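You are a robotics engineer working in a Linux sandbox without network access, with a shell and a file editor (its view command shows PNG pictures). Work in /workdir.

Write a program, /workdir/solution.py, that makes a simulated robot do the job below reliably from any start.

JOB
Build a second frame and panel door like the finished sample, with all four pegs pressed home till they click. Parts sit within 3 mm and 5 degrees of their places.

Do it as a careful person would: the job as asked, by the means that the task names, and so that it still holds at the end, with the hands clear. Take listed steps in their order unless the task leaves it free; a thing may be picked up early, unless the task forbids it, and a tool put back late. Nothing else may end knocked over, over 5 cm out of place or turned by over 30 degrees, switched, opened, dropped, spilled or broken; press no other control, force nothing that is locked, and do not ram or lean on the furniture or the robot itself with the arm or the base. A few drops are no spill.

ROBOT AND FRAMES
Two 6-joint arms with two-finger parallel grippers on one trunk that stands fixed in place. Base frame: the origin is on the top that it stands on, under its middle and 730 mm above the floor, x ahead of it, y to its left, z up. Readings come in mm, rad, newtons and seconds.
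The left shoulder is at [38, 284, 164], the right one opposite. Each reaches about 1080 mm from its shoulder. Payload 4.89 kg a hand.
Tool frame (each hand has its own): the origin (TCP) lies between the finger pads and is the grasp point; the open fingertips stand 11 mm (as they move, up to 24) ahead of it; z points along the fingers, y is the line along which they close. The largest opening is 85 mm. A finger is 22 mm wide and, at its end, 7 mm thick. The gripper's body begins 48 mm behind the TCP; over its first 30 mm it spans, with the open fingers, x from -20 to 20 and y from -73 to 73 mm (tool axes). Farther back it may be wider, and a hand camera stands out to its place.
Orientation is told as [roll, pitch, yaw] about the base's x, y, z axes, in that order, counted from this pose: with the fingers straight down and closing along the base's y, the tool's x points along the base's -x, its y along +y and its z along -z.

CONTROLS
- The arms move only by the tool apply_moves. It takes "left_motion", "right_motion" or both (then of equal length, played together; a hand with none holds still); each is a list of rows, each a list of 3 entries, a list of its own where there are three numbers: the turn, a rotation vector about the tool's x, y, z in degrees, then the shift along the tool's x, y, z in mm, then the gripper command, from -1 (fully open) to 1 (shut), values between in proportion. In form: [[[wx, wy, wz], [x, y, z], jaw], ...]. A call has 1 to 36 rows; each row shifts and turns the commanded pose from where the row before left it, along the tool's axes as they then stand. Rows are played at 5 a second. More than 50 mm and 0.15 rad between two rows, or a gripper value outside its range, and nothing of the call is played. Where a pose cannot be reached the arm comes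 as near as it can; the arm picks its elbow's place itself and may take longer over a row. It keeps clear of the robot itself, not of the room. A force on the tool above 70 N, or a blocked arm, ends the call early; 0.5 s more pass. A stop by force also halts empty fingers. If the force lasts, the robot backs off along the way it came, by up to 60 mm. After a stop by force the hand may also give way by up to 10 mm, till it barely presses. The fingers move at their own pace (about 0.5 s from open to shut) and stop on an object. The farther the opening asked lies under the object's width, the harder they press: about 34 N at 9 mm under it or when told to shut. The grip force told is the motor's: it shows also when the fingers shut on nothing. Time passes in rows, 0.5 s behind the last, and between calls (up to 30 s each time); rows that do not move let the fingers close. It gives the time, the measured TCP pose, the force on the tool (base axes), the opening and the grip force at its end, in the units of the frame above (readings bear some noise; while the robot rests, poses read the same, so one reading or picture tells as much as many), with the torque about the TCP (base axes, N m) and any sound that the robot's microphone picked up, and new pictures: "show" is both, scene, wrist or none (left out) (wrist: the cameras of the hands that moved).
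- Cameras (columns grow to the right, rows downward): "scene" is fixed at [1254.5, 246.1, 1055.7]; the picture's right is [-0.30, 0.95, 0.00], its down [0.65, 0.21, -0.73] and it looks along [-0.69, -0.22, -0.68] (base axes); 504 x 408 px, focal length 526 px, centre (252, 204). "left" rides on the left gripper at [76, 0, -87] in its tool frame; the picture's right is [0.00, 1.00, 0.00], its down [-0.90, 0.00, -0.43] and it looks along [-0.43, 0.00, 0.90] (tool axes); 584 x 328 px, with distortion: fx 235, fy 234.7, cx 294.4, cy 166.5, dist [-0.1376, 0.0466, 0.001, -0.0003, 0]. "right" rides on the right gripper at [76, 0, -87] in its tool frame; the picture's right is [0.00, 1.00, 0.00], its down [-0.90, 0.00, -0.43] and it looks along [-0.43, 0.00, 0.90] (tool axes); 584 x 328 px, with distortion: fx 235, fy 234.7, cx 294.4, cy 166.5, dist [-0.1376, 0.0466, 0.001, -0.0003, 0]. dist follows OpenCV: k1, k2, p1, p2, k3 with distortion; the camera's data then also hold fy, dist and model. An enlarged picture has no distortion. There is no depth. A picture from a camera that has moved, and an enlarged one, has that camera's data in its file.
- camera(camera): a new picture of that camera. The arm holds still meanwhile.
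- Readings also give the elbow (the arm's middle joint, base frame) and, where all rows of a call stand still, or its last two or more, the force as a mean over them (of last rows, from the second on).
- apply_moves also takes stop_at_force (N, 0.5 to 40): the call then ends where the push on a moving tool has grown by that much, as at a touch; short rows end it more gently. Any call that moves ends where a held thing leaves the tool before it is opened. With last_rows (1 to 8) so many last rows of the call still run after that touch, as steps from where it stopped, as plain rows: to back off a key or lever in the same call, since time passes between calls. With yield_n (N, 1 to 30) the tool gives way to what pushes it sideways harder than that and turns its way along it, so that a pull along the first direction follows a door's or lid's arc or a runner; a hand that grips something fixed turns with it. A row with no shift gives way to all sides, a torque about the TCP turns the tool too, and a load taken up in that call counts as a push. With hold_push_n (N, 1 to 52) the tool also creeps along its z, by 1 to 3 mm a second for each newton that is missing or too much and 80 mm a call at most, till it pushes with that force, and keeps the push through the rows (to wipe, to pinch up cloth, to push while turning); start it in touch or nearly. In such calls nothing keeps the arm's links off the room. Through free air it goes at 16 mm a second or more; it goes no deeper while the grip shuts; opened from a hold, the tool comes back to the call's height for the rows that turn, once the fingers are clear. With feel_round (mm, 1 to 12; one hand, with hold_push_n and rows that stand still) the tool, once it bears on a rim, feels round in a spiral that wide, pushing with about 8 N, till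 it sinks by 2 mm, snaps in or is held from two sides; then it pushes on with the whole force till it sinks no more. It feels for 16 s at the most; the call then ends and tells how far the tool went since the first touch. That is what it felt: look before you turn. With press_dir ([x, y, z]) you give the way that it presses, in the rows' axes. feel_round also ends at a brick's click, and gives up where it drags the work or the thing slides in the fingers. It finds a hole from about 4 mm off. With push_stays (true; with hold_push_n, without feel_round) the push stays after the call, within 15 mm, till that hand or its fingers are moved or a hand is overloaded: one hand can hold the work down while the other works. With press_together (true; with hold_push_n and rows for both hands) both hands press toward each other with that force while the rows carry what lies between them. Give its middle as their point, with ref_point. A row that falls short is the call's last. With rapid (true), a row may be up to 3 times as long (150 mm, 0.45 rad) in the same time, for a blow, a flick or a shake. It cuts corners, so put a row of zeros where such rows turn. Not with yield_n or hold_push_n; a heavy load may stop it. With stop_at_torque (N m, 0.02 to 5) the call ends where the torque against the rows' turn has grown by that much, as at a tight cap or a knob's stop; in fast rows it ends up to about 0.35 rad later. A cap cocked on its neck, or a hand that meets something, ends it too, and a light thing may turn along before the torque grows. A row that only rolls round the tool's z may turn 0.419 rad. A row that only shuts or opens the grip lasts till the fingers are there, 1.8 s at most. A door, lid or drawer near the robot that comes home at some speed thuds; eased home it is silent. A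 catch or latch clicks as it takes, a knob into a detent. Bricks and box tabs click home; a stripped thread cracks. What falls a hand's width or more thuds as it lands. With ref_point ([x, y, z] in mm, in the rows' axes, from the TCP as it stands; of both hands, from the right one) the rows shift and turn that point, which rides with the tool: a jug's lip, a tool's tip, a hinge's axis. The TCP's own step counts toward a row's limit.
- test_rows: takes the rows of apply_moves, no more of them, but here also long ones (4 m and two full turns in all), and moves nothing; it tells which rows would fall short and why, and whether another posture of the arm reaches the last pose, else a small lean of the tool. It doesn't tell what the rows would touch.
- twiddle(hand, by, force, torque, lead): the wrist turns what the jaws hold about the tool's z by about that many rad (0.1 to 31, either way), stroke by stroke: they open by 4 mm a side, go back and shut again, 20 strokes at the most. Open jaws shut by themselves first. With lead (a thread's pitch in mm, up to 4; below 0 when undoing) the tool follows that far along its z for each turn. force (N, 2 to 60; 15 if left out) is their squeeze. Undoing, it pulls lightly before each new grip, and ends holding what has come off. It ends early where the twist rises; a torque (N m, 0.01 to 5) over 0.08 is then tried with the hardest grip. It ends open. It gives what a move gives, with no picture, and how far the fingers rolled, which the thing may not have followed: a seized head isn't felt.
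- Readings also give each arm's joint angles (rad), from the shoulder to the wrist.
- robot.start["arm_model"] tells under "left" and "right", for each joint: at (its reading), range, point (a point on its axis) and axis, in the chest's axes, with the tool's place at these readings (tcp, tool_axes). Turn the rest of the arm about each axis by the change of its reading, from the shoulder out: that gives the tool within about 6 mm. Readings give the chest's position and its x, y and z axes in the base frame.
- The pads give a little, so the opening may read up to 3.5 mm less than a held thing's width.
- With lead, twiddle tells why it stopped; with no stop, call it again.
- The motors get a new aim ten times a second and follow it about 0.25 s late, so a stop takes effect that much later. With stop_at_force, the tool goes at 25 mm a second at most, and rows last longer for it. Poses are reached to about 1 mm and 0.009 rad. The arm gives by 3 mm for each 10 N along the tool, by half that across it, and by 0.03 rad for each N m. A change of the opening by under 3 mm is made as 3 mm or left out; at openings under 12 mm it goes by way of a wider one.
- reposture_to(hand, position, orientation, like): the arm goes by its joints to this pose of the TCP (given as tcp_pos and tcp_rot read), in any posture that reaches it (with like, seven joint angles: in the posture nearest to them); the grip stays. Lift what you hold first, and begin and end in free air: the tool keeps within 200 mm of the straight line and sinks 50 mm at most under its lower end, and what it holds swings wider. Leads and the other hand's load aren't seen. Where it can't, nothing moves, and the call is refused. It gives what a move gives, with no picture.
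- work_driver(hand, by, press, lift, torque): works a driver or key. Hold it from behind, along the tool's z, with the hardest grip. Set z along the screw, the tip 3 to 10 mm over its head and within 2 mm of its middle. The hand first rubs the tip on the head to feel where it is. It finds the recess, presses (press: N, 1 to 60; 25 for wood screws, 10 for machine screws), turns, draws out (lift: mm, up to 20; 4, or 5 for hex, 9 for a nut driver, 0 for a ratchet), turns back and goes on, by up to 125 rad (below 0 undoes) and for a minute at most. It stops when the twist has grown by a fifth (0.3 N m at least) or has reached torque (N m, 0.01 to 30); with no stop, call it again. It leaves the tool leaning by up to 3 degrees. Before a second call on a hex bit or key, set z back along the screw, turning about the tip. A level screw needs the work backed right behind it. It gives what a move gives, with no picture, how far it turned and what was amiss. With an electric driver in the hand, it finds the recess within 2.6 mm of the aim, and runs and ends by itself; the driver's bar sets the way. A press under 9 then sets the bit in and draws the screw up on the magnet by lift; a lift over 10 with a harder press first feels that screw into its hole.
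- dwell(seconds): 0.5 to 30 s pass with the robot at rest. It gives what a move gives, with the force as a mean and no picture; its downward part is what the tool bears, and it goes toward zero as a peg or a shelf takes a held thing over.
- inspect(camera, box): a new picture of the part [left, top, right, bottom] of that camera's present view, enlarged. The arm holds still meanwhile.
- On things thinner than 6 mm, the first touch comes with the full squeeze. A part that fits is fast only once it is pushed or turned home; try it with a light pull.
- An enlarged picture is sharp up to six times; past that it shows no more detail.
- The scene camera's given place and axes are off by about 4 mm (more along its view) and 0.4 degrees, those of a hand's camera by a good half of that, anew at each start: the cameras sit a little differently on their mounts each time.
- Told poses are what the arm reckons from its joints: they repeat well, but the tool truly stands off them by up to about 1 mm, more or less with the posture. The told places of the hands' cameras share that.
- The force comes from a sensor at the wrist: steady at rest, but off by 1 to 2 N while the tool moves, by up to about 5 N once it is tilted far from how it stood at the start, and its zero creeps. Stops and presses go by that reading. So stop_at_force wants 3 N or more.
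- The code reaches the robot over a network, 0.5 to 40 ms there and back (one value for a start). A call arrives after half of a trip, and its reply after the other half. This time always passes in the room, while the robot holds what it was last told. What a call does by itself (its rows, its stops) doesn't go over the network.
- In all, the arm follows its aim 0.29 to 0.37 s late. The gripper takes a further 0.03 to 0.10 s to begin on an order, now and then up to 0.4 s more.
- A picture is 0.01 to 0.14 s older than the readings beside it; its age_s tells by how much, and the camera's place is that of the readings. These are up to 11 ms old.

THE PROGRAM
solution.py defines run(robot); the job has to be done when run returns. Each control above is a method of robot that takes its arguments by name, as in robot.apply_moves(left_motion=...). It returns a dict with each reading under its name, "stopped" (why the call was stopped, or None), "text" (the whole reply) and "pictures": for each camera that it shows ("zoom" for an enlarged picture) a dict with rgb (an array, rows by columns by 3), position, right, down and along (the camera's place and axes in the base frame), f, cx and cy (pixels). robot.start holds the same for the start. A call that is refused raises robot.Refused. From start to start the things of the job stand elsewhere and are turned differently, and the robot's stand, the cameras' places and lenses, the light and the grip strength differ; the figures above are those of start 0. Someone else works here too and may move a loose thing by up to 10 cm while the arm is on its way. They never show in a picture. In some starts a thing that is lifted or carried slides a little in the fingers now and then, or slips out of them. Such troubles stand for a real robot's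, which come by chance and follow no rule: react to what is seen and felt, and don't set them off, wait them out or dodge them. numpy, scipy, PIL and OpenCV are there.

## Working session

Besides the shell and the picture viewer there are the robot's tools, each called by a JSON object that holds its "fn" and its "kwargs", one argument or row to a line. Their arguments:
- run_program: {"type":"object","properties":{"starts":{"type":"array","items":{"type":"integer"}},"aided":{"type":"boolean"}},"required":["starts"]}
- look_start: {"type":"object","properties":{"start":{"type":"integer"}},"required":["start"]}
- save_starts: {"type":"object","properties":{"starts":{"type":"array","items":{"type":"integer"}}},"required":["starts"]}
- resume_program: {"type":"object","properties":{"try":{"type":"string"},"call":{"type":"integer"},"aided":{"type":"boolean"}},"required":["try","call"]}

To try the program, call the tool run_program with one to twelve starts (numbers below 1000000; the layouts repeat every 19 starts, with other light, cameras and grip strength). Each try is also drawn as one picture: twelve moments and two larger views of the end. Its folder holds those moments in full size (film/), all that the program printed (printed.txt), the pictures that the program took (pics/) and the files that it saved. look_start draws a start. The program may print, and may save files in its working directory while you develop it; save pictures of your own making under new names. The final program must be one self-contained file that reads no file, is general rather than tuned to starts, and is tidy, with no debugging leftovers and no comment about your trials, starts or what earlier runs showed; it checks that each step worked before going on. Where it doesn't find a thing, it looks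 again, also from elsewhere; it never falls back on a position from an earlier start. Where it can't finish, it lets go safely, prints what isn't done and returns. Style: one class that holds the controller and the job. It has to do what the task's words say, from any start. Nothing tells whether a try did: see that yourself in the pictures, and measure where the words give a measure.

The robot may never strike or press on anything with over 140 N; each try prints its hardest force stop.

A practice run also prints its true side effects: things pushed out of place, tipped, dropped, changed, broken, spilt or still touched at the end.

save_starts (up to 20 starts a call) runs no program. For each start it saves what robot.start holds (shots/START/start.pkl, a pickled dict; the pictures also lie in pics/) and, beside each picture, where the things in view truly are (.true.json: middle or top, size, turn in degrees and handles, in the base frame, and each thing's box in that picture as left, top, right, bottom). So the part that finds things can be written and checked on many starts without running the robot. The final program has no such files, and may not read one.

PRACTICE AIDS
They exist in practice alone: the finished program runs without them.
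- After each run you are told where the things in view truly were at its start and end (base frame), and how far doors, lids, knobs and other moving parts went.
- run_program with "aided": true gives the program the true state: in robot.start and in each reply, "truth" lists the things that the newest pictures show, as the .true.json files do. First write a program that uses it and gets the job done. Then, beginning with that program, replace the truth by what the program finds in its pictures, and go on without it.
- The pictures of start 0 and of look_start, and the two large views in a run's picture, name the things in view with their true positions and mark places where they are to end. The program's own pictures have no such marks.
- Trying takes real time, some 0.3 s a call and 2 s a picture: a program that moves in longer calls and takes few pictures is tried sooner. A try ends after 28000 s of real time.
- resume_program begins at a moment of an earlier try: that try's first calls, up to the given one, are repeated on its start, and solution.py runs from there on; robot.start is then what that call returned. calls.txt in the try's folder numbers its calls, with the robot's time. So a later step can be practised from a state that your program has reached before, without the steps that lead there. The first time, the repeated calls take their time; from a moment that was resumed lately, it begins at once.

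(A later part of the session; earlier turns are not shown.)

```bash
cd /workdir && ls && wc -l src/*.py solution.py && ls runs | tail -20 && df -h /workdir | tail -1 && tail -30 solution.py
```

```text
__pycache__
dev
pics
runs
shots
solution.py
src
start0
   104 src/00_head.py
   135 src/10_geom.py
   464 src/20_vision.py
   268 src/30_arm.py
   286 src/40_scene.py
   362 src/50_handle.py
   468 src/60_job.py
  2190 solution.py
  4277 total
040_start2
040_start3
040_start6
040_start8
040_start9
041_start6
042_start0
042_start10
042_start11
042_start12
042_start13
042_start4
042_start5
042_start7
043_start12
043_start13
043_start14
043_start2
043_start5
043_start7
/dev/vda        252G  2.4G   79G   3% /
DoorBuilder.next_step=_next
class _Spy:
    def __init__(s,r): s.r=r; s.start=r.start; s.Refused=r.Refused
    def __getattr__(s,name):
        def call(**k):
            r=getattr(s.r,name)(**k); _D.calls+=1; _D.text=r['text']
            if name=='inspect': _D.pic=r['pictures']['zoom']; _D.pt=r.get('truth')
            if name=='apply_moves':
                ex=[l[:(60 if l.startswith('stopped in') else 200)] for l in r['text'].split('\n') if l.strip() and not ('changed by as much' in l) and not l.startswith(('left_','right_','chest','t:','left j','right j','stops so far'))]
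                if ex or 'hold_push_n' in k: _log('  robot:',ex,*([k['hold_push_n'],r[_D.b.hand+'_tcp_pos'][2]] if 'hold_push_n' in k else []))
            return r
        return call
def run(robot):
    spy=_Spy(robot); _D.pt=None
    try:
        if 'arm_model' in robot.start and 'STATE' not in globals():
            b=_D.b=DoorBuilder(spy)
        else:
            b=_D.b=DoorBuilder.__new__(DoorBuilder); b.__dict__.update(_pk.loads(_b64.b64decode(STATE[1])))
            b.clicks=0; b.__dict__.setdefault('fall',None); b.__dict__.setdefault('standing',None); b.__dict__.setdefault('misses',[]); [(t.__dict__.setdefault('hole',None),t.__dict__.setdefault('tried',set())) for t in b.things]; b.robot=spy; b.edge_tables={}; b.reply=robot.dwell(seconds=.5); _D.calls=STATE[0]+1; b.resumed=True
        _main(b)
    except Exception:
        _log(_tb.format_exc()); print(_tb.format_exc()[-900:])
    print('real %.0f s, calls %d, pics %d'%(_time.time()-_D.t0,_D.calls,_D.n))
def _main(b): b.build()
STATE=(779,b'gASVfxIAAAAAAAB9lCiMBW1vdW50lH2UKIwEbGVmdJSMFm51bXB5Ll9jb3JlLm11bHRpYXJyYXmUjAxfcmVjb25zdHJ1Y3SUk5SMBW51bXB5lIwHbmRhcnJheZSTlEsAhZRDAWKUh5RSlChLAUsGhZRoB4wFZHR5cGWUk5SMAmY4lImIh5RSlChLA4wBPJROTk5K/////0r/////SwB0lGKJQzAy9jz1icTZP6lmzJLnTQtAbb6AtW9I/r81so9++JWDP/ZIs8kPr3C/mOpaMqo8DT+UdJRijAVyaWdodJRoBmgJSwCFlGgLh5RSlChLAUsGhZRoE4lDMJj9FscJBPA/NTG1xqI/+z+Kl0E2t3sBwG3OjBfo2ls/bvqTmDdBcb+k9EBlqj91P5R0lGJ1jAdiYWxhbmNllH2UKGgDaAZoCUsAhZRoC4eUUpQoSwFLA4WUaBCMAmY0lImIh5RSlChLA2gUTk5OSv////9K/////0sAdJRiiUMMYvmMPQAAAABkGam9lHSUYmgYaAZoCUsAhZRoC4eUUpQoSwFLA4WUaCeJQwyivKA9AAAAACTsrb2UdJRidYwDYWltlH2UKGgDaAZoCUsAhZRoC4eUUpQoSwFLA4WUaBOJQxg2r0HvQil5QEje97vq3WBAAAAAAADAV0CUdJRiaAZoCUsAhZRoC4eUUpQoSwFLA0sDhpRoE4lDSEVdT2dpLue/MG9LYIPg3b93vmLgUTvgv7vUI5NLedi/5fIgPJRM7D+z8KnGASPRv/xEfPi8WuI/8hkMxSJvsT1qihVZfjbqv5R0lGKGlGgYaAZoCUsAhZRoC4eUUpQoSwFLA4WUaBOJQxjNzMzMzAxoQGZmZmZm5lbAmpmZmZkBhECUdJRiaAZoCUsAhZRoC4eUUpQoSwFLA0sDhpRoE4lDSDkt4Q/EyOW/A2torZBw57/q48EcmAB1v7fTTVC2cOe/fbOuFaHI5T8iNw7NvYRzPwAAAAAAAAAAir2y2PirfD+3Y7eezP/vv5R0lGKGlHWMA2phd5R9lChoA0sgaBhHQFVAAAAAAAB1jARsZW5zlH2UKGgDjAV0eXBlc5SMD1NpbXBsZU5hbWVzcGFjZZSTlClSlH2UKIwFcGxhY2WUaAZoCUsAhZRoC4eUUpQoSwFLA4WUaBOJQxiS/07bx+RSQB1RxAiQ1sy/grhcgevPVcCUdJRijARheGVzlGgGaAlLAIWUaAuHlFKUKEsBSwNLA4aUaBOJQ0ihRJjm08nQPq3rhJz3/+8/EOwSZExicL8a/sZm/t/sv20XLgPzIFu/w0NUcjGX27/YgmyKMJfbv6uuOCW5MG0/WNONIuzf7D+UdJRijAFmlEdAbWAAAAAAAIwGY2VudHJ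llGgGaAlLAIWUaAuHlFKUKEsBSwKFlGgTiUMQZmZmZmZmckAAAAAAANBkQJR0lGKMBGRpc3SUaAZoCUsAhZRoC4eUUpQoSwFLAoWUaBOJQxAi/fZ14JzBvyS5/If026c/lHSUYowEc2l6ZZRoBmgJSwCFlGgLh5RSlChLAUsChZRoEIwCaTiUiYiHlFKUKEsDaBROTk5K/////0r/////SwB0lGKJQxBIAgAAAAAAAEgBAAAAAAAAlHSUYnViaBhoUylSlH2UKGhWaAZoCUsAhZRoC4eUUpQoSwFLA4WUaBOJQxgAAAAAAABTQFaJxdBW09S/VAwtuUDTVcCUdJRiaF1oBmgJSwCFlGgLh5RSlChLAUsDSwOGlGgTiUNIYTJVMCqpQ78f1epvCQDwP01vkwADrGy//yH99nXg7L/bxKR4HoRhv37PDiXzk9u/ayv2l92T279VbYhDqLdnP5GxoOSF4Ow/lHSUYmhkR0BtYAAAAAAAaGVoBmgJSwCFlGgLh5RSlChLAUsChZRoE4lDEGZmZmZmZnJAAAAAAADQZECUdJRiaGxoBmgJSwCFlGgLh5RSlChLAUsChZRoE4lDECL99nXgnMG/JLn8h/Tbpz+UdJRiaHNoBmgJSwCFlGgLh5RSlChLAUsChZRoeolDEEgCAAAAAAAASAEAAAAAAACUdJRidWJ1jARiYXNllH2UKGgDaAZoCUsAhZRoC4eUUpQoSwFLA4WUaBOJQxgAAAAAAABOQGZmZmZmPnpAAAAAAACAZECUdJRiaBhoBmgJSwCFlGgLh5RSlChLAUsDhZRoE4lDGAAAAAAAAE5AmpmZmZlBesAAAAAAAIBkQJR0lGJ1jAZwYXJrZWSUj5QoaBiQjARoYW5klGgDjARsb2FklE6MBGZhbGyUaAZoCUsAhZRoC4eUUpQoSwFLA4WUaBOJQxgzMzMzMzN5QM3MzMzMjE3AmpmZmZn5V0CUdJRijAZtaXNzZXOUXZQoaAZoCUsAhZRoC4eUUpQoSwFLA4WUaBOJQxgKmJR0LMJ1QLUexaI2GzLATWoZffz7Q0CUdJRiaAZoCUsAhZRoC4eUUpQoSwFLA0sDhpRoE4lDSEywTunf/++/Bf+HM52odr+FDND4TA8NPhP/hzOdqHa/S7BO6d//7z/NJlEYn2FDvoRLozEIWAu+ua1zHR5kQ776///////vv5R0lGKGlGgGaAlLAIWUaAuHlFKUKEsBSwOFlGgTiUMYxCis0gYBaUA6cX9En8JswPOWOpOOsEFAlHSUYmgGaAlLAIWUaAuHlFKUKEsBSwNLA4aUaBOJQ0gV/wNRfP/vvyiBNcBI84a/KH/HX/XhPDzvgDXASPOGvxX/A1F8/+8/YCWoVgN1UzwA7kQLgLJOPARfrRDi8E88+///////77+UdJRihpRljAZjbGlja3OUSwCMBnRoaW5nc5RdlChoUylSlH2UKIwEa2luZJSMBnNhbXBsZZSMA3Bvc5RoBmgJSwCFlGgLh5RSlChLAUsDhZRoE4lDGCSuY32zw3VA7mFkxspnecAHAcsbAAA2QJR0lGKMA3JvdJRoBmgJSwCFlGgLh5RSlChLAUsDSwOGlGgTiUNICpzb+/n/7z/s/LmZT59jv3hSYdftxDa+Cv+5mU+fYz8DnNv7+f/vP7oJvJZiRGg+kBf8Od5NNj4Ij9DPHEZovvT//////+8/lHSUYowHc3VwcG9ydJRoBIwGc2NhbGFylJOUaBNDCAAAAAAAAAAAlIaUUpSMBmZpdHRlZJSJjAVzaWRlZJSIjARob2xllE6MBXRyaWVklI+UdWJoUylSlH2UKGjYjAVibG9ja5Ro2mgGaAlLAIWUaAuHlFKUKEsBSwOFlGgTiUMYEUt9RtlXbUDmGPtOOm1lwEITFioAADRAlHSUYmjhaAZoCUsAhZRoC4eUUpQoSwFLA0sDhpRoE4lDSJg4RDE7aYO/1p7yzKH/7z83e75vDpZQPtSe8syh/++/rThEMTtpg7+qqPnxxAkkPp+fTGl+SyU+H5t2w8mPUL77///////vP5R0lGJo6GjqaBNDCMhxHMdxHOc/lIaUUpRo7olo74ho8E5o8Y+UdWJoUylSlH2UKGjYjAVzdGlsZZRo2mgGaAlLAIWUaAuHlFKUKEsBSwOFlGgTiUMYYmvMHuM/dkAxP5wNmdNkQFJi3AMAADZAlHSUYmjhaAZoCUsAhZRoC4eUUpQoSwFLA0sDhpRoE4lDSH9mwaz9/++/jfvG4MplWL8PytbpkwYRPov7xuDKZVg/gWbBrP3/77+6rA2WNbP6PQweQEIHBBE+lvar1CnN+j37///////vP5R0lGJo6GjqaBNDCAAAAAAAAPA/lIaUUpRo7oho74ho8E5o8Y+UdWJoUyl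SlH2UKGjYaggBAABo2mgGaAlLAIWUaAuHlFKUKEsBSwOFlGgTiUMYWHHmZ85KdkALbzIiDXAwwKzvCnEAADZAlHSUYmjhaAZoCUsAhZRoC4eUUpQoSwFLA0sDhpRoE4lDSGIn2yb//+8/EpwAKLt4TT/u//yP+tFGPt7PACi7eE2/FSfbJv//7z+9ta4m8j6CPtW3S2zCjka+C7BuvEU/gr6V///////vP5R0lGJo6GjqaBNDCLQeZ91mnO4/lIaUUpRo7oho74ho8E5o8Y+UdWJoUylSlH2UKGjYjAl3aWRlIHJhaWyUaNpoBmgJSwCFlGgLh5RSlChLAUsDhZRoE4lDGBrOgBz6VH1ARWaDHRl1UkA5XNJKAAA2QJR0lGJo4WgGaAlLAIWUaAuHlFKUKEsBSwNLA4aUaBOJQ0iYIwfL1g5av01m+1j9/++/8B97X4/ydL5mZvtY/f/vPyhHB8vWDlq/NJDa2CoXWz5IvnEwRjlbvuMSpLbL73S+1f//////7z+UdJRiaOho6mgTQwgAAAAAAADwP5SGlFKUaO6IaO+IaPBOaPGPlHViaFMpUpR9lCho2GotAQAAaNpoBmgJSwCFlGgLh5RSlChLAUsDhZRoE4lDGKe2ta5UYG5Am5Lf8tKQUkDjitj6//81QJR0lGJo4WgGaAlLAIWUaAuHlFKUKEsBSwNLA4aUaBOJQ0gy0KfiXcRjP6ksDeX5/+8/m+Ve8fudcD7GLA3l+f/vv63Dp+JdxGM/B8OczrIjWD5M1pkbn/pXPmhZqhqzoXC+4f//////7z+UdJRiaOho6mgTQwgAAAAAAADwP5SGlFKUaO6IaO+IaPBOaPGPlHViaFMpUpR9lCho2IwFcGFuZWyUaNpoBmgJSwCFlGgLh5RSlChLAUsDhZRoE4lDGKYcS5wLzHJAsqhGUazCUkDQePLy//81QJR0lGJo4WgGaAlLAIWUaAuHlFKUKEsBSwNLA4aUaBOJQ0iw3U7rnjNwP35pF5jv/+8/RGxIgXwc3z18aReY7//vv63dTuueM3A/ln/O/fKjJr5eQzNp46QmvkSFer/MPty9////////7z+UdJRiaOho6mgTQwgAAAAAAADwP5SGlFKUaO6IaO+IaPBOaPGPlHViaFMpUpR9lCho2IwFYm9hcmSUaNpoBmgJSwCFlGgLh5RSlChLAUsDhZRoE4lDGARzzb/XY3ZAl2TCww2+/7+MBLwq//8VQJR0lGJo4WgGaAlLAIWUaAuHlFKUKEsBSwNLA4aUaBOJQ0jOmvx6///vP3Fjjk/3EEc/cGdZbbeXAL62YI5P9xBHv4ma/Hr//+8/PnjX7H9Hgj7LtkJm/OIDPmpgZqN8R4K+l///////7z+UdJRiaOho6mgTQwgzM7P0Zm/IP5SGlFKUaO6JaO+IaPBOaPGPlHViaFMpUpR9lCho2IwFZmVuY2WUaNpoBmgJSwCFlGgLh5RSlChLAUsDhZRoE4lDGK4FK4bGeXZAWmce2otMSMB6Ht8LAAArQJR0lGJo4WgGaAlLAIWUaAuHlFKUKEsBSwNLA4aUaBOJQ0g6yskO7//vP93tA0jfdnC/PGlTerVSH77f7QNI33ZwPzrKyQ7v/+8/ubIlwp4lCT5HdEurtEUfPttR7UoIZgm+9P//////7z+UdJRiaOho6mgTQwhlk0022WTjP5SGlFKUaO6JaO+IaPBOaPGPlHViaFMpUpR9lCho2IwLbmFycm93IHJhaWyUaNpoBmgJSwCFlGgLh5RSlChLAUsDhZRoE4lDGAAMkinnQXZAiYHTyNSFUkDYHKrSAAA2QJR0lGJo4WgGaAlLAIWUaAuHlFKUKEsBSwNLA4aUaBOJQ0h12ZH3R7tpP5QRiqf1/+8/JZYXlo65MD6VEYqn9f/vv63YkfdHu2k/AvxAGmYZVz7oMx/sARZXPkoMcE7VAzG+5///////7z+UdJRiaOho6mgTQwgAAAAAAADwP5SGlFKUaO6IaO+IaPBOaPGPlHViaFMpUpR9lCho2GpSAQAAaNpoBmgJSwCFlGgLh5RSlChLAUsDhZRoE4lDGL/XpN83r3lA+BriaYGwUkAy8G7y//81QJR0lGJo4WgGaAlLAIWUaAuHlFKUKEsBSwNLA4aUaBOJQ0jIR9L+urpwv0X2AYLu/++/DPGuOsmqpT1D9gGC7v/vP8ZH0v66unC/3fLwp+U6Ir7z/4dY8joiPuBpeu+v2HQ9/f//////7z+UdJRiaOho6mgTQwgAAAAAAADwP5SGlFKUaO6IaO+IaPBOaPGPlHViZWplAQAAamMBAABqeAEAAGp2AQAAjARkb29ylH2UKIwLZmlyc3Qgc3RpbGWUahkBAACMC21pZGRsZSByYWlslGqJAQAAjAluZWF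yIHJhaWyUaj4BAACMCGZhciByYWlslGorAQAAjAlmYXIgcGFuZWyUapwBAACMCm5lYXIgcGFuZWyUalABAACMDHNlY29uZCBzdGlsZZRqBgEAAHWMBnBlZ2dlZJSPlIwIc3RhbmRpbmeUTnUu')

def _main(b):
    b.attempt(b.survey,b.inspect_door)
    b.build()
```

```bash
cd /workdir && cat src/00_head.py src/10_geom.py
```

```text
"""Builds a frame and panel door from loose parts, against the fence of the parts board.

One stile goes to the fence, three rails and two panels slide into it, the other stile closes the
frame, and four pegs are stood in the holes and pressed till they click. Things are found by
matching their edges in the pictures of the hand cameras.

Lengths are in mm, angles in degrees and forces in N, in the robot's base frame.
A part's own frame has x along its length, y across it (a single groove faces +y) and z up.
A peg's x runs from its head to its tip. A step that goes wrong raises RuntimeError.
"""
import functools
import itertools
import math
from types import SimpleNamespace

import cv2
import numpy as np
from scipy.optimize import linprog
from scipy.spatial.transform import Rotation

HANDS = ("left", "right")
SIDE = {"left": 1, "right": -1}
UP = np.array([0.0, 0.0, 1.0])
FINGERS_DOWN = np.diag([-1.0, 1.0, -1.0])

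BOARD_TOP = 11.0
PART_MID = 22.0
PART_TOP = 33.0
CLEAR_HEIGHT = 95.0     # a TCP this high passes over everything on the board, also with a load
ELBOW_LIMIT = -120.0    # the elbows stay ahead of this x, off the window behind the robot
WRIST_LIMIT = 90.0      # the wrists stay ahead of this x, off the robot's trunk
TABLE = (np.array([350.0, 0.0]), (290, 760))    # middle and reach of the area that is searched
CALIBRATION_POSES = [(-130, 0, 200), (-45, 0, 200), (45, 0, 200), (130, 0, 200), (90, 25, 260), (0, 0, 130)]
NUDGES = [(0, y, yaw) for y in (-3, 0, 3) for yaw in (-2, 0, 2)] + [(-3, 0, 0), (3, 0, 0)]     # x, y and turn
MOST_STEPS = 60
MOST_SETBACKS = 8       # in a row

# Each kind is a union of boxes about its middle (the jaws take the first), with holes (x, y, z of
# the rim), its colour, and the height of its middle when it lies on the board.
KINDS = {
    "stile": dict(boxes=[(272, 45, 22)], holes=[(-113.5, 8.5, 11), (113.5, 8.5, 11)], tint="pine", mid=PART_MID),
    "wide rail": dict(boxes=[(138, 45, 22), (194, 27, 6)], holes=[(-83, 0, 3), (83, 0, 3)], tint="pine", mid=PART_MID),
    "narrow rail": dict(boxes=[(138, 40, 22), (194, 22, 6)], holes=[], tint="pine", mid=PART_MID),
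    "panel": dict(boxes=[(117, 50, 22), (152, 85, 6)], holes=[], tint="red", mid=PART_MID),
    "peg": dict(boxes=[(33, 10, 10)], holes=[], tint="dark", mid=15.4),
    "sample": dict(boxes=[(272, 228, 22)], holes=[], tint="pine", mid=PART_MID),
    "block": dict(boxes=[(150, 36, 18)], holes=[(x, 0, 9) for x in (-54, -18, 18, 54)], tint="white", mid=20.0),
    "fence": dict(boxes=[(262, 15, 5)], holes=[], tint="white", mid=13.5),
    "board": dict(boxes=[(350, 1060, 11)], holes=[], tint="blue", mid=5.5),
}
PARTS_LIST = {"stile": 2, "wide rail": 2, "narrow rail": 1, "panel": 2}
WOODEN = tuple(PARTS_LIST)
OVER_TENONS = 4.4       # fingertips this far over a part's middle plane pass over tenons and tongues
SHALLOW_GRIP = 5.8      # with the fingertips this far over it, the fingers' backs pass over other parts
GRIP_DEPTH = {"stile": -3.5, "wide rail": -6.0, "narrow rail": -6.0, "panel": OVER_TENONS}
HOLE_RADIUS = 4.3
PEG_PROFILE = [(-16.5, 4.0), (-14.8, 5.0), (-4.5, 5.0), (-4.49, 4.0), (13.3, 4.0), (16.5, 2.4)]  # x, radius
PEG_SLOPE = 3.0         # of a peg that lies on its head and its tip
PEG_PITCHES = (0, -20, 20, -35, 35, -48, 48)     # of the fingers, when they pick a peg up
FENCE_OFFSET = -48.0    # of the fence from the board's middle, along the board's y
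DOOR_SPANS = ((-190, 190), (-60, 290))      # the door and the room round it, from the fence's middle
WORK_SPANS = ((-165, 165), (-20, 385))      # where parts are laid down and slid in

# The door in the first stile's frame: kind, x, y, the headings that fit, how far out a part is laid
# down, and how far out it still is when the jaws let go and the fingertips push it on.
SLOTS = {
    "near rail": ("wide rail", -113.5, 91.5, (-90,), 37.0, 0.0),
    "far rail": ("wide rail", 113.5, 91.5, (90,), 37.0, 0.0),
    "middle rail": ("narrow rail", 0.0, 91.5, (90, -90), 37.0, 0.0),
    "near panel": ("panel", -55.5, 91.5, (90, -90), 181.0, 42.0),
    "far panel": ("panel", 55.5, 91.5, (90, -90), 181.0, 42.0),
    "second stile": ("stile", 0.0, 183.0, (180,), 42.0, 15.0),
}
RAILS = ("near rail", "middle rail", "far rail")
PEG_HOLES = list(itertools.product(("first stile", "second stile"), (0, 1)))
HOLE_SEARCH = [(0.7, 0), (2.4, 0), (-1, 0), (1.5, 1.4), (1.5, -1.4), (-0.2, 1.4), (-0.2, -1.4), (4, 0), (-2.7, 0)]


class DoorBuilder:
    """Drives the two arms, one at a time, through the job."""

    def __init__(self, robot):
        self.robot = robot
        self.reply = robot.start
        self.mount = {hand: np.zeros(6) for hand in HANDS}      # shift and turn of each camera on its hand
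        self.balance = {hand: np.zeros(3, np.float32) for hand in HANDS}
        self.aim = {hand: self.pose(hand) for hand in HANDS}
        self.jaw = {hand: 85.0 for hand in HANDS}
        self.lens = {hand: self.lens_of(hand, robot.start["pictures"][hand]) for hand in HANDS}
        self.base = {hand: np.add(robot.start["chest position"], robot.start["arm_model"][hand]["point"][0])
                     for hand in HANDS}
        self.edge_tables = {}
        self.parked = set()
        self.hand = "right"         # the one at work
        self.load = None            # what it holds
        self.fall = None            # where a load was last lost
        self.misses = []            # the hand poses at which a grasp has failed
        self.clicks = 0
        self.things = []
        self.board = self.fence = None
        self.door = {}              # the parts that are in place, by slot
        self.pegged = set()         # the holes whose pegs have clicked
        self.standing = None        # a peg that stands in a hole and has not clicked

    # ------------------------------------------------------------------ geometry

    @staticmethod
    def turned(yaw, pitch=0.0):
        """The rotation by pitch about y, then by yaw about z."""
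        cy, sy = math.cos(math.radians(yaw)), math.sin(math.radians(yaw))
        cp, sp = math.cos(math.radians(pitch)), math.sin(math.radians(pitch))
        return np.array([[cy * cp, -sy, cy * sp], [sy * cp, cy, sy * sp], [-sp, 0.0, cp]])

    @staticmethod
    def unit(vectors):
        return vectors / np.maximum(np.linalg.norm(vectors, axis=-1, keepdims=True), 1e-9)

    @staticmethod
    def angle_between(first, second):
        """The angle of the turn from one rotation to another."""
        return math.degrees(math.acos(min(1.0, max(-1.0, (np.sum(first * second) - 1) / 2))))

    def alike(self, first, second, apart):
        """Whether two poses are at most this far apart and hardly turned against each other."""
        return np.linalg.norm(first[0] - second[0]) < apart and self.angle_between(first[1], second[1]) < 9

    @staticmethod
    def heading(part):
        return math.degrees(math.atan2(part.rot[1, 0], part.rot[0, 0]))

    @staticmethod
    def slope(part):
        """By how much a part's x points downward."""
        return -math.degrees(math.asin(min(1.0, max(-1.0, part.rot[2, 0]))))

    @staticmethod
    def peg_height(slope):
        """How high a peg's middle is over the surface that it rests on at this slope."""
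        stations, radii = np.array(PEG_PROFILE).T
        return np.max(stations * math.sin(math.radians(slope)) + radii * math.cos(math.radians(slope)))

    @staticmethod
    def new_part(kind, pos, rot):
        return SimpleNamespace(kind=kind, pos=np.array(pos, float), rot=rot.copy(), support=0.0,
                               fitted=False, sided=kind != "wide rail", hole=None, tried=set())

    def part_at(self, kind, xy, yaw):
        """A part of this kind lying flat on the board."""
        return self.new_part(kind, [xy[0], xy[1], KINDS[kind]["mid"]], self.turned(yaw))

    def beside(self, datum, kind, x, y, yaw):
        """A flat part whose place and heading are given in the frame of another."""
        return self.part_at(kind, datum.pos + datum.rot @ [x, y, 0], self.heading(datum) + yaw)

    def copy(self, part):
        return self.new_part(part.kind, part.pos, part.rot)

    @staticmethod
    def is_flat(part):
        return part.rot[2, 2] > 0.9998 and abs(part.pos[2] - KINDS[part.kind]["mid"]) < 2

    @staticmethod
    def is_raised(part):
        return part.kind in WOODEN and part.pos[2] > PART_MID + 4

    @staticmethod
    def boxes(parts):
        """(middle, axes, half sizes) of every box of these parts."""
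        return [(p.pos, p.rot, np.array(size) / 2) for p in parts for size in KINDS[p.kind]["boxes"]]

    @staticmethod
    def corners(box):
        middle, rot, half = box
        return middle + (np.array(list(itertools.product((-1, 1), repeat=3))) * half) @ rot.T

    def extent(self, parts):
        return np.vstack([self.corners(box) for box in self.boxes(parts)])

    @staticmethod
    def footprint(part):
        """Points that cover a part's middle plane."""
        grids = [np.stack(np.meshgrid(np.linspace(-length / 2, length / 2, length // 8 + 2),
                                      np.linspace(-width / 2, width / 2, width // 8 + 2), 0.0), -1).reshape(-1, 3)
                 for length, width, _ in KINDS[part.kind]["boxes"]]
        return part.pos + np.vstack(grids) @ part.rot.T

    @staticmethod
    def distance(points, boxes):
        """How far each point is from the nearest box; below zero inside one."""
        nearest = np.full(points.shape[:-1], 1e3)
        for middle, rot, half in boxes:
            beyond = np.abs((points - middle) @ rot) - half
            gap = np.linalg.norm(np.maximum(beyond, 0), axis=-1) + np.minimum(beyond.max(-1), 0)
            nearest = np.minimum(nearest, gap)
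        return nearest

    def resting(self, part, others):
        """A part that is flat or on its edge as it would come to rest at its place, on the table and these things."""
        points, frame = self.footprint(part), self.turned(self.heading(part))
        floor = np.zeros(len(points))
        for middle, rot, half in self.boxes(others):
            local = (points - middle) @ rot
            top = points[:, 2] + (half[2] - local[:, 2]) / max(rot[2, 2], 0.5)
            floor = np.maximum(floor, top * np.all(np.abs(local[:, :2]) < half[:2], axis=1))
        offsets = (points - part.pos) @ frame
        under = np.where(self.distance(points, self.boxes([part])[:1]) < 0.01, 11, 3) * part.rot[2, 2] - offsets[:, 2]
        rise_x, rise_y, height = linprog(UP, -offsets * [1, 1, 0] - UP, -floor - under, bounds=(None, None)).x
        tilt = Rotation.from_rotvec(frame @ np.arctan([rise_y, -rise_x, 0])).as_matrix()
        return self.new_part(part.kind, [*part.pos[:2], height], tilt @ part.rot)

    @staticmethod
    def hidden(points, eye, boxes):
        """Which points a box hides from the eye."""
        covered = np.zeros(len(points), bool)
        for middle, rot, half in boxes:
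            start = (eye - middle) @ rot
            ray = (points - eye) @ rot
            ray[np.abs(ray) < 1e-9] = 1e-9
            a, b = (-half - start) / ray, (half - start) / ray
            enter, leave = np.minimum(a, b).max(1), np.maximum(a, b).min(1)
            covered |= (enter < leave) & (enter < 1) & (leave > 0)
        return covered

    @staticmethod
    def fingertip(opening):
        """How far the fingertips stand ahead of the TCP at this opening."""
        return math.sqrt(57.15 ** 2 - (opening / 2 - 5.2) ** 2) - 33.0

    @classmethod
    def gripper_boxes(cls, pos, rot, opening):
        """For a hand at this pose: both pads, both their backs, then the links and the body."""
        tip, inner = cls.fingertip(opening), opening / 2
        half_hand = [((-11, inner, tip - 38), (11, inner + 7, tip)),
                     ((-7.5, inner + 7, tip - 38), (7.5, inner + 13.3, tip - 6)),
                     ((-14, inner, tip - 46), (14, inner + 16, tip - 36)),
                     ((-19, max(inner - 6, min(inner, 8)), -60), (19, inner + 36, tip - 42)),
                     ((-20, 0, -78), (20, 62 + inner / 4, -50))]
        return [(pos + rot @ (np.add(low, high) / 2 * [1, side, 1]), rot, np.subtract(high, low) / 2)
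                for low, high in half_hand for side in (-1, 1)]
```

{"fn": "resume_program", "kwargs": {
  "try": "043_start2",
  "call": 779,
  "aided": true
}}

```text
start 2: the program ran to its end; ended at 4271 s after 2733 calls; force stops 1, the hardest at 70 N; side effects: none; picture: runs/044_start2/film.png
truly, at the start (base frame, mm): door stile middle [295.0, 488.0, 22.0], turned 0.0 degrees; narrow door rail middle [402.0, -172.0, 22.0], turned 90.0 degrees; wide door rail middle [480.0, -172.0, 22.0], turned 90.0 degrees; wide door rail middle [324.0, -172.0, 22.0], turned -90.0 degrees; raised panel middle [482.0, 241.0, 22.0], turned 133.0 degrees; raised panel middle [195.0, 243.0, 22.0], turned 96.0 degrees; door stile middle [348.0, -18.0, 22.0], turned 90.0 degrees; finished sample door middle [348.0, -408.0, 29.0], turned 90.0 degrees; panel door parts board middle [360.0, 0.0, 8.0], turned 90.0 degrees; peg block middle [232.0, -172.0, 20.0], turned 90.0 degrees
truly, at the end (base frame, mm): door stile middle [350.0, 166.0, 22.0], turned -90.0 degrees; narrow door rail middle [349.0, 73.0, 22.0], turned 90.0 degrees; wide door rail middle [463.0, 74.0, 22.0], turned 90.0 degrees; wide door rail middle [236.0, 74.0, 22.0], turned -90.0 degrees; raised panel middle [405.0, 74.0, 22.0], turned 90.0 degrees; raised panel middle [294.0, 74.0, 22.0], turned 90.0 degrees; dark peg middle [463.0, -10.0, 30.0], turned -131.0 degrees; dark peg middle [463.0, 157.0, 30.0], turned -46.0 degrees; dark peg middle [236.0, 157.0, 30.0], turned 167.0 degrees; dark peg middle [236.0, -10.0, 30.0], turned 105.0 degrees; door stile middle [349.0, -18.0, 22.0], turned 90.0 degrees
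Setback: the way into the door cannot be cleared
Setback: the way into the door cannot be cleared
Setback: a move was stopped: stopped in row 5 (right hand): the held thing left the tool; the commanded pose is now the measured one
real 3783 s, calls 3512, pics 563
```

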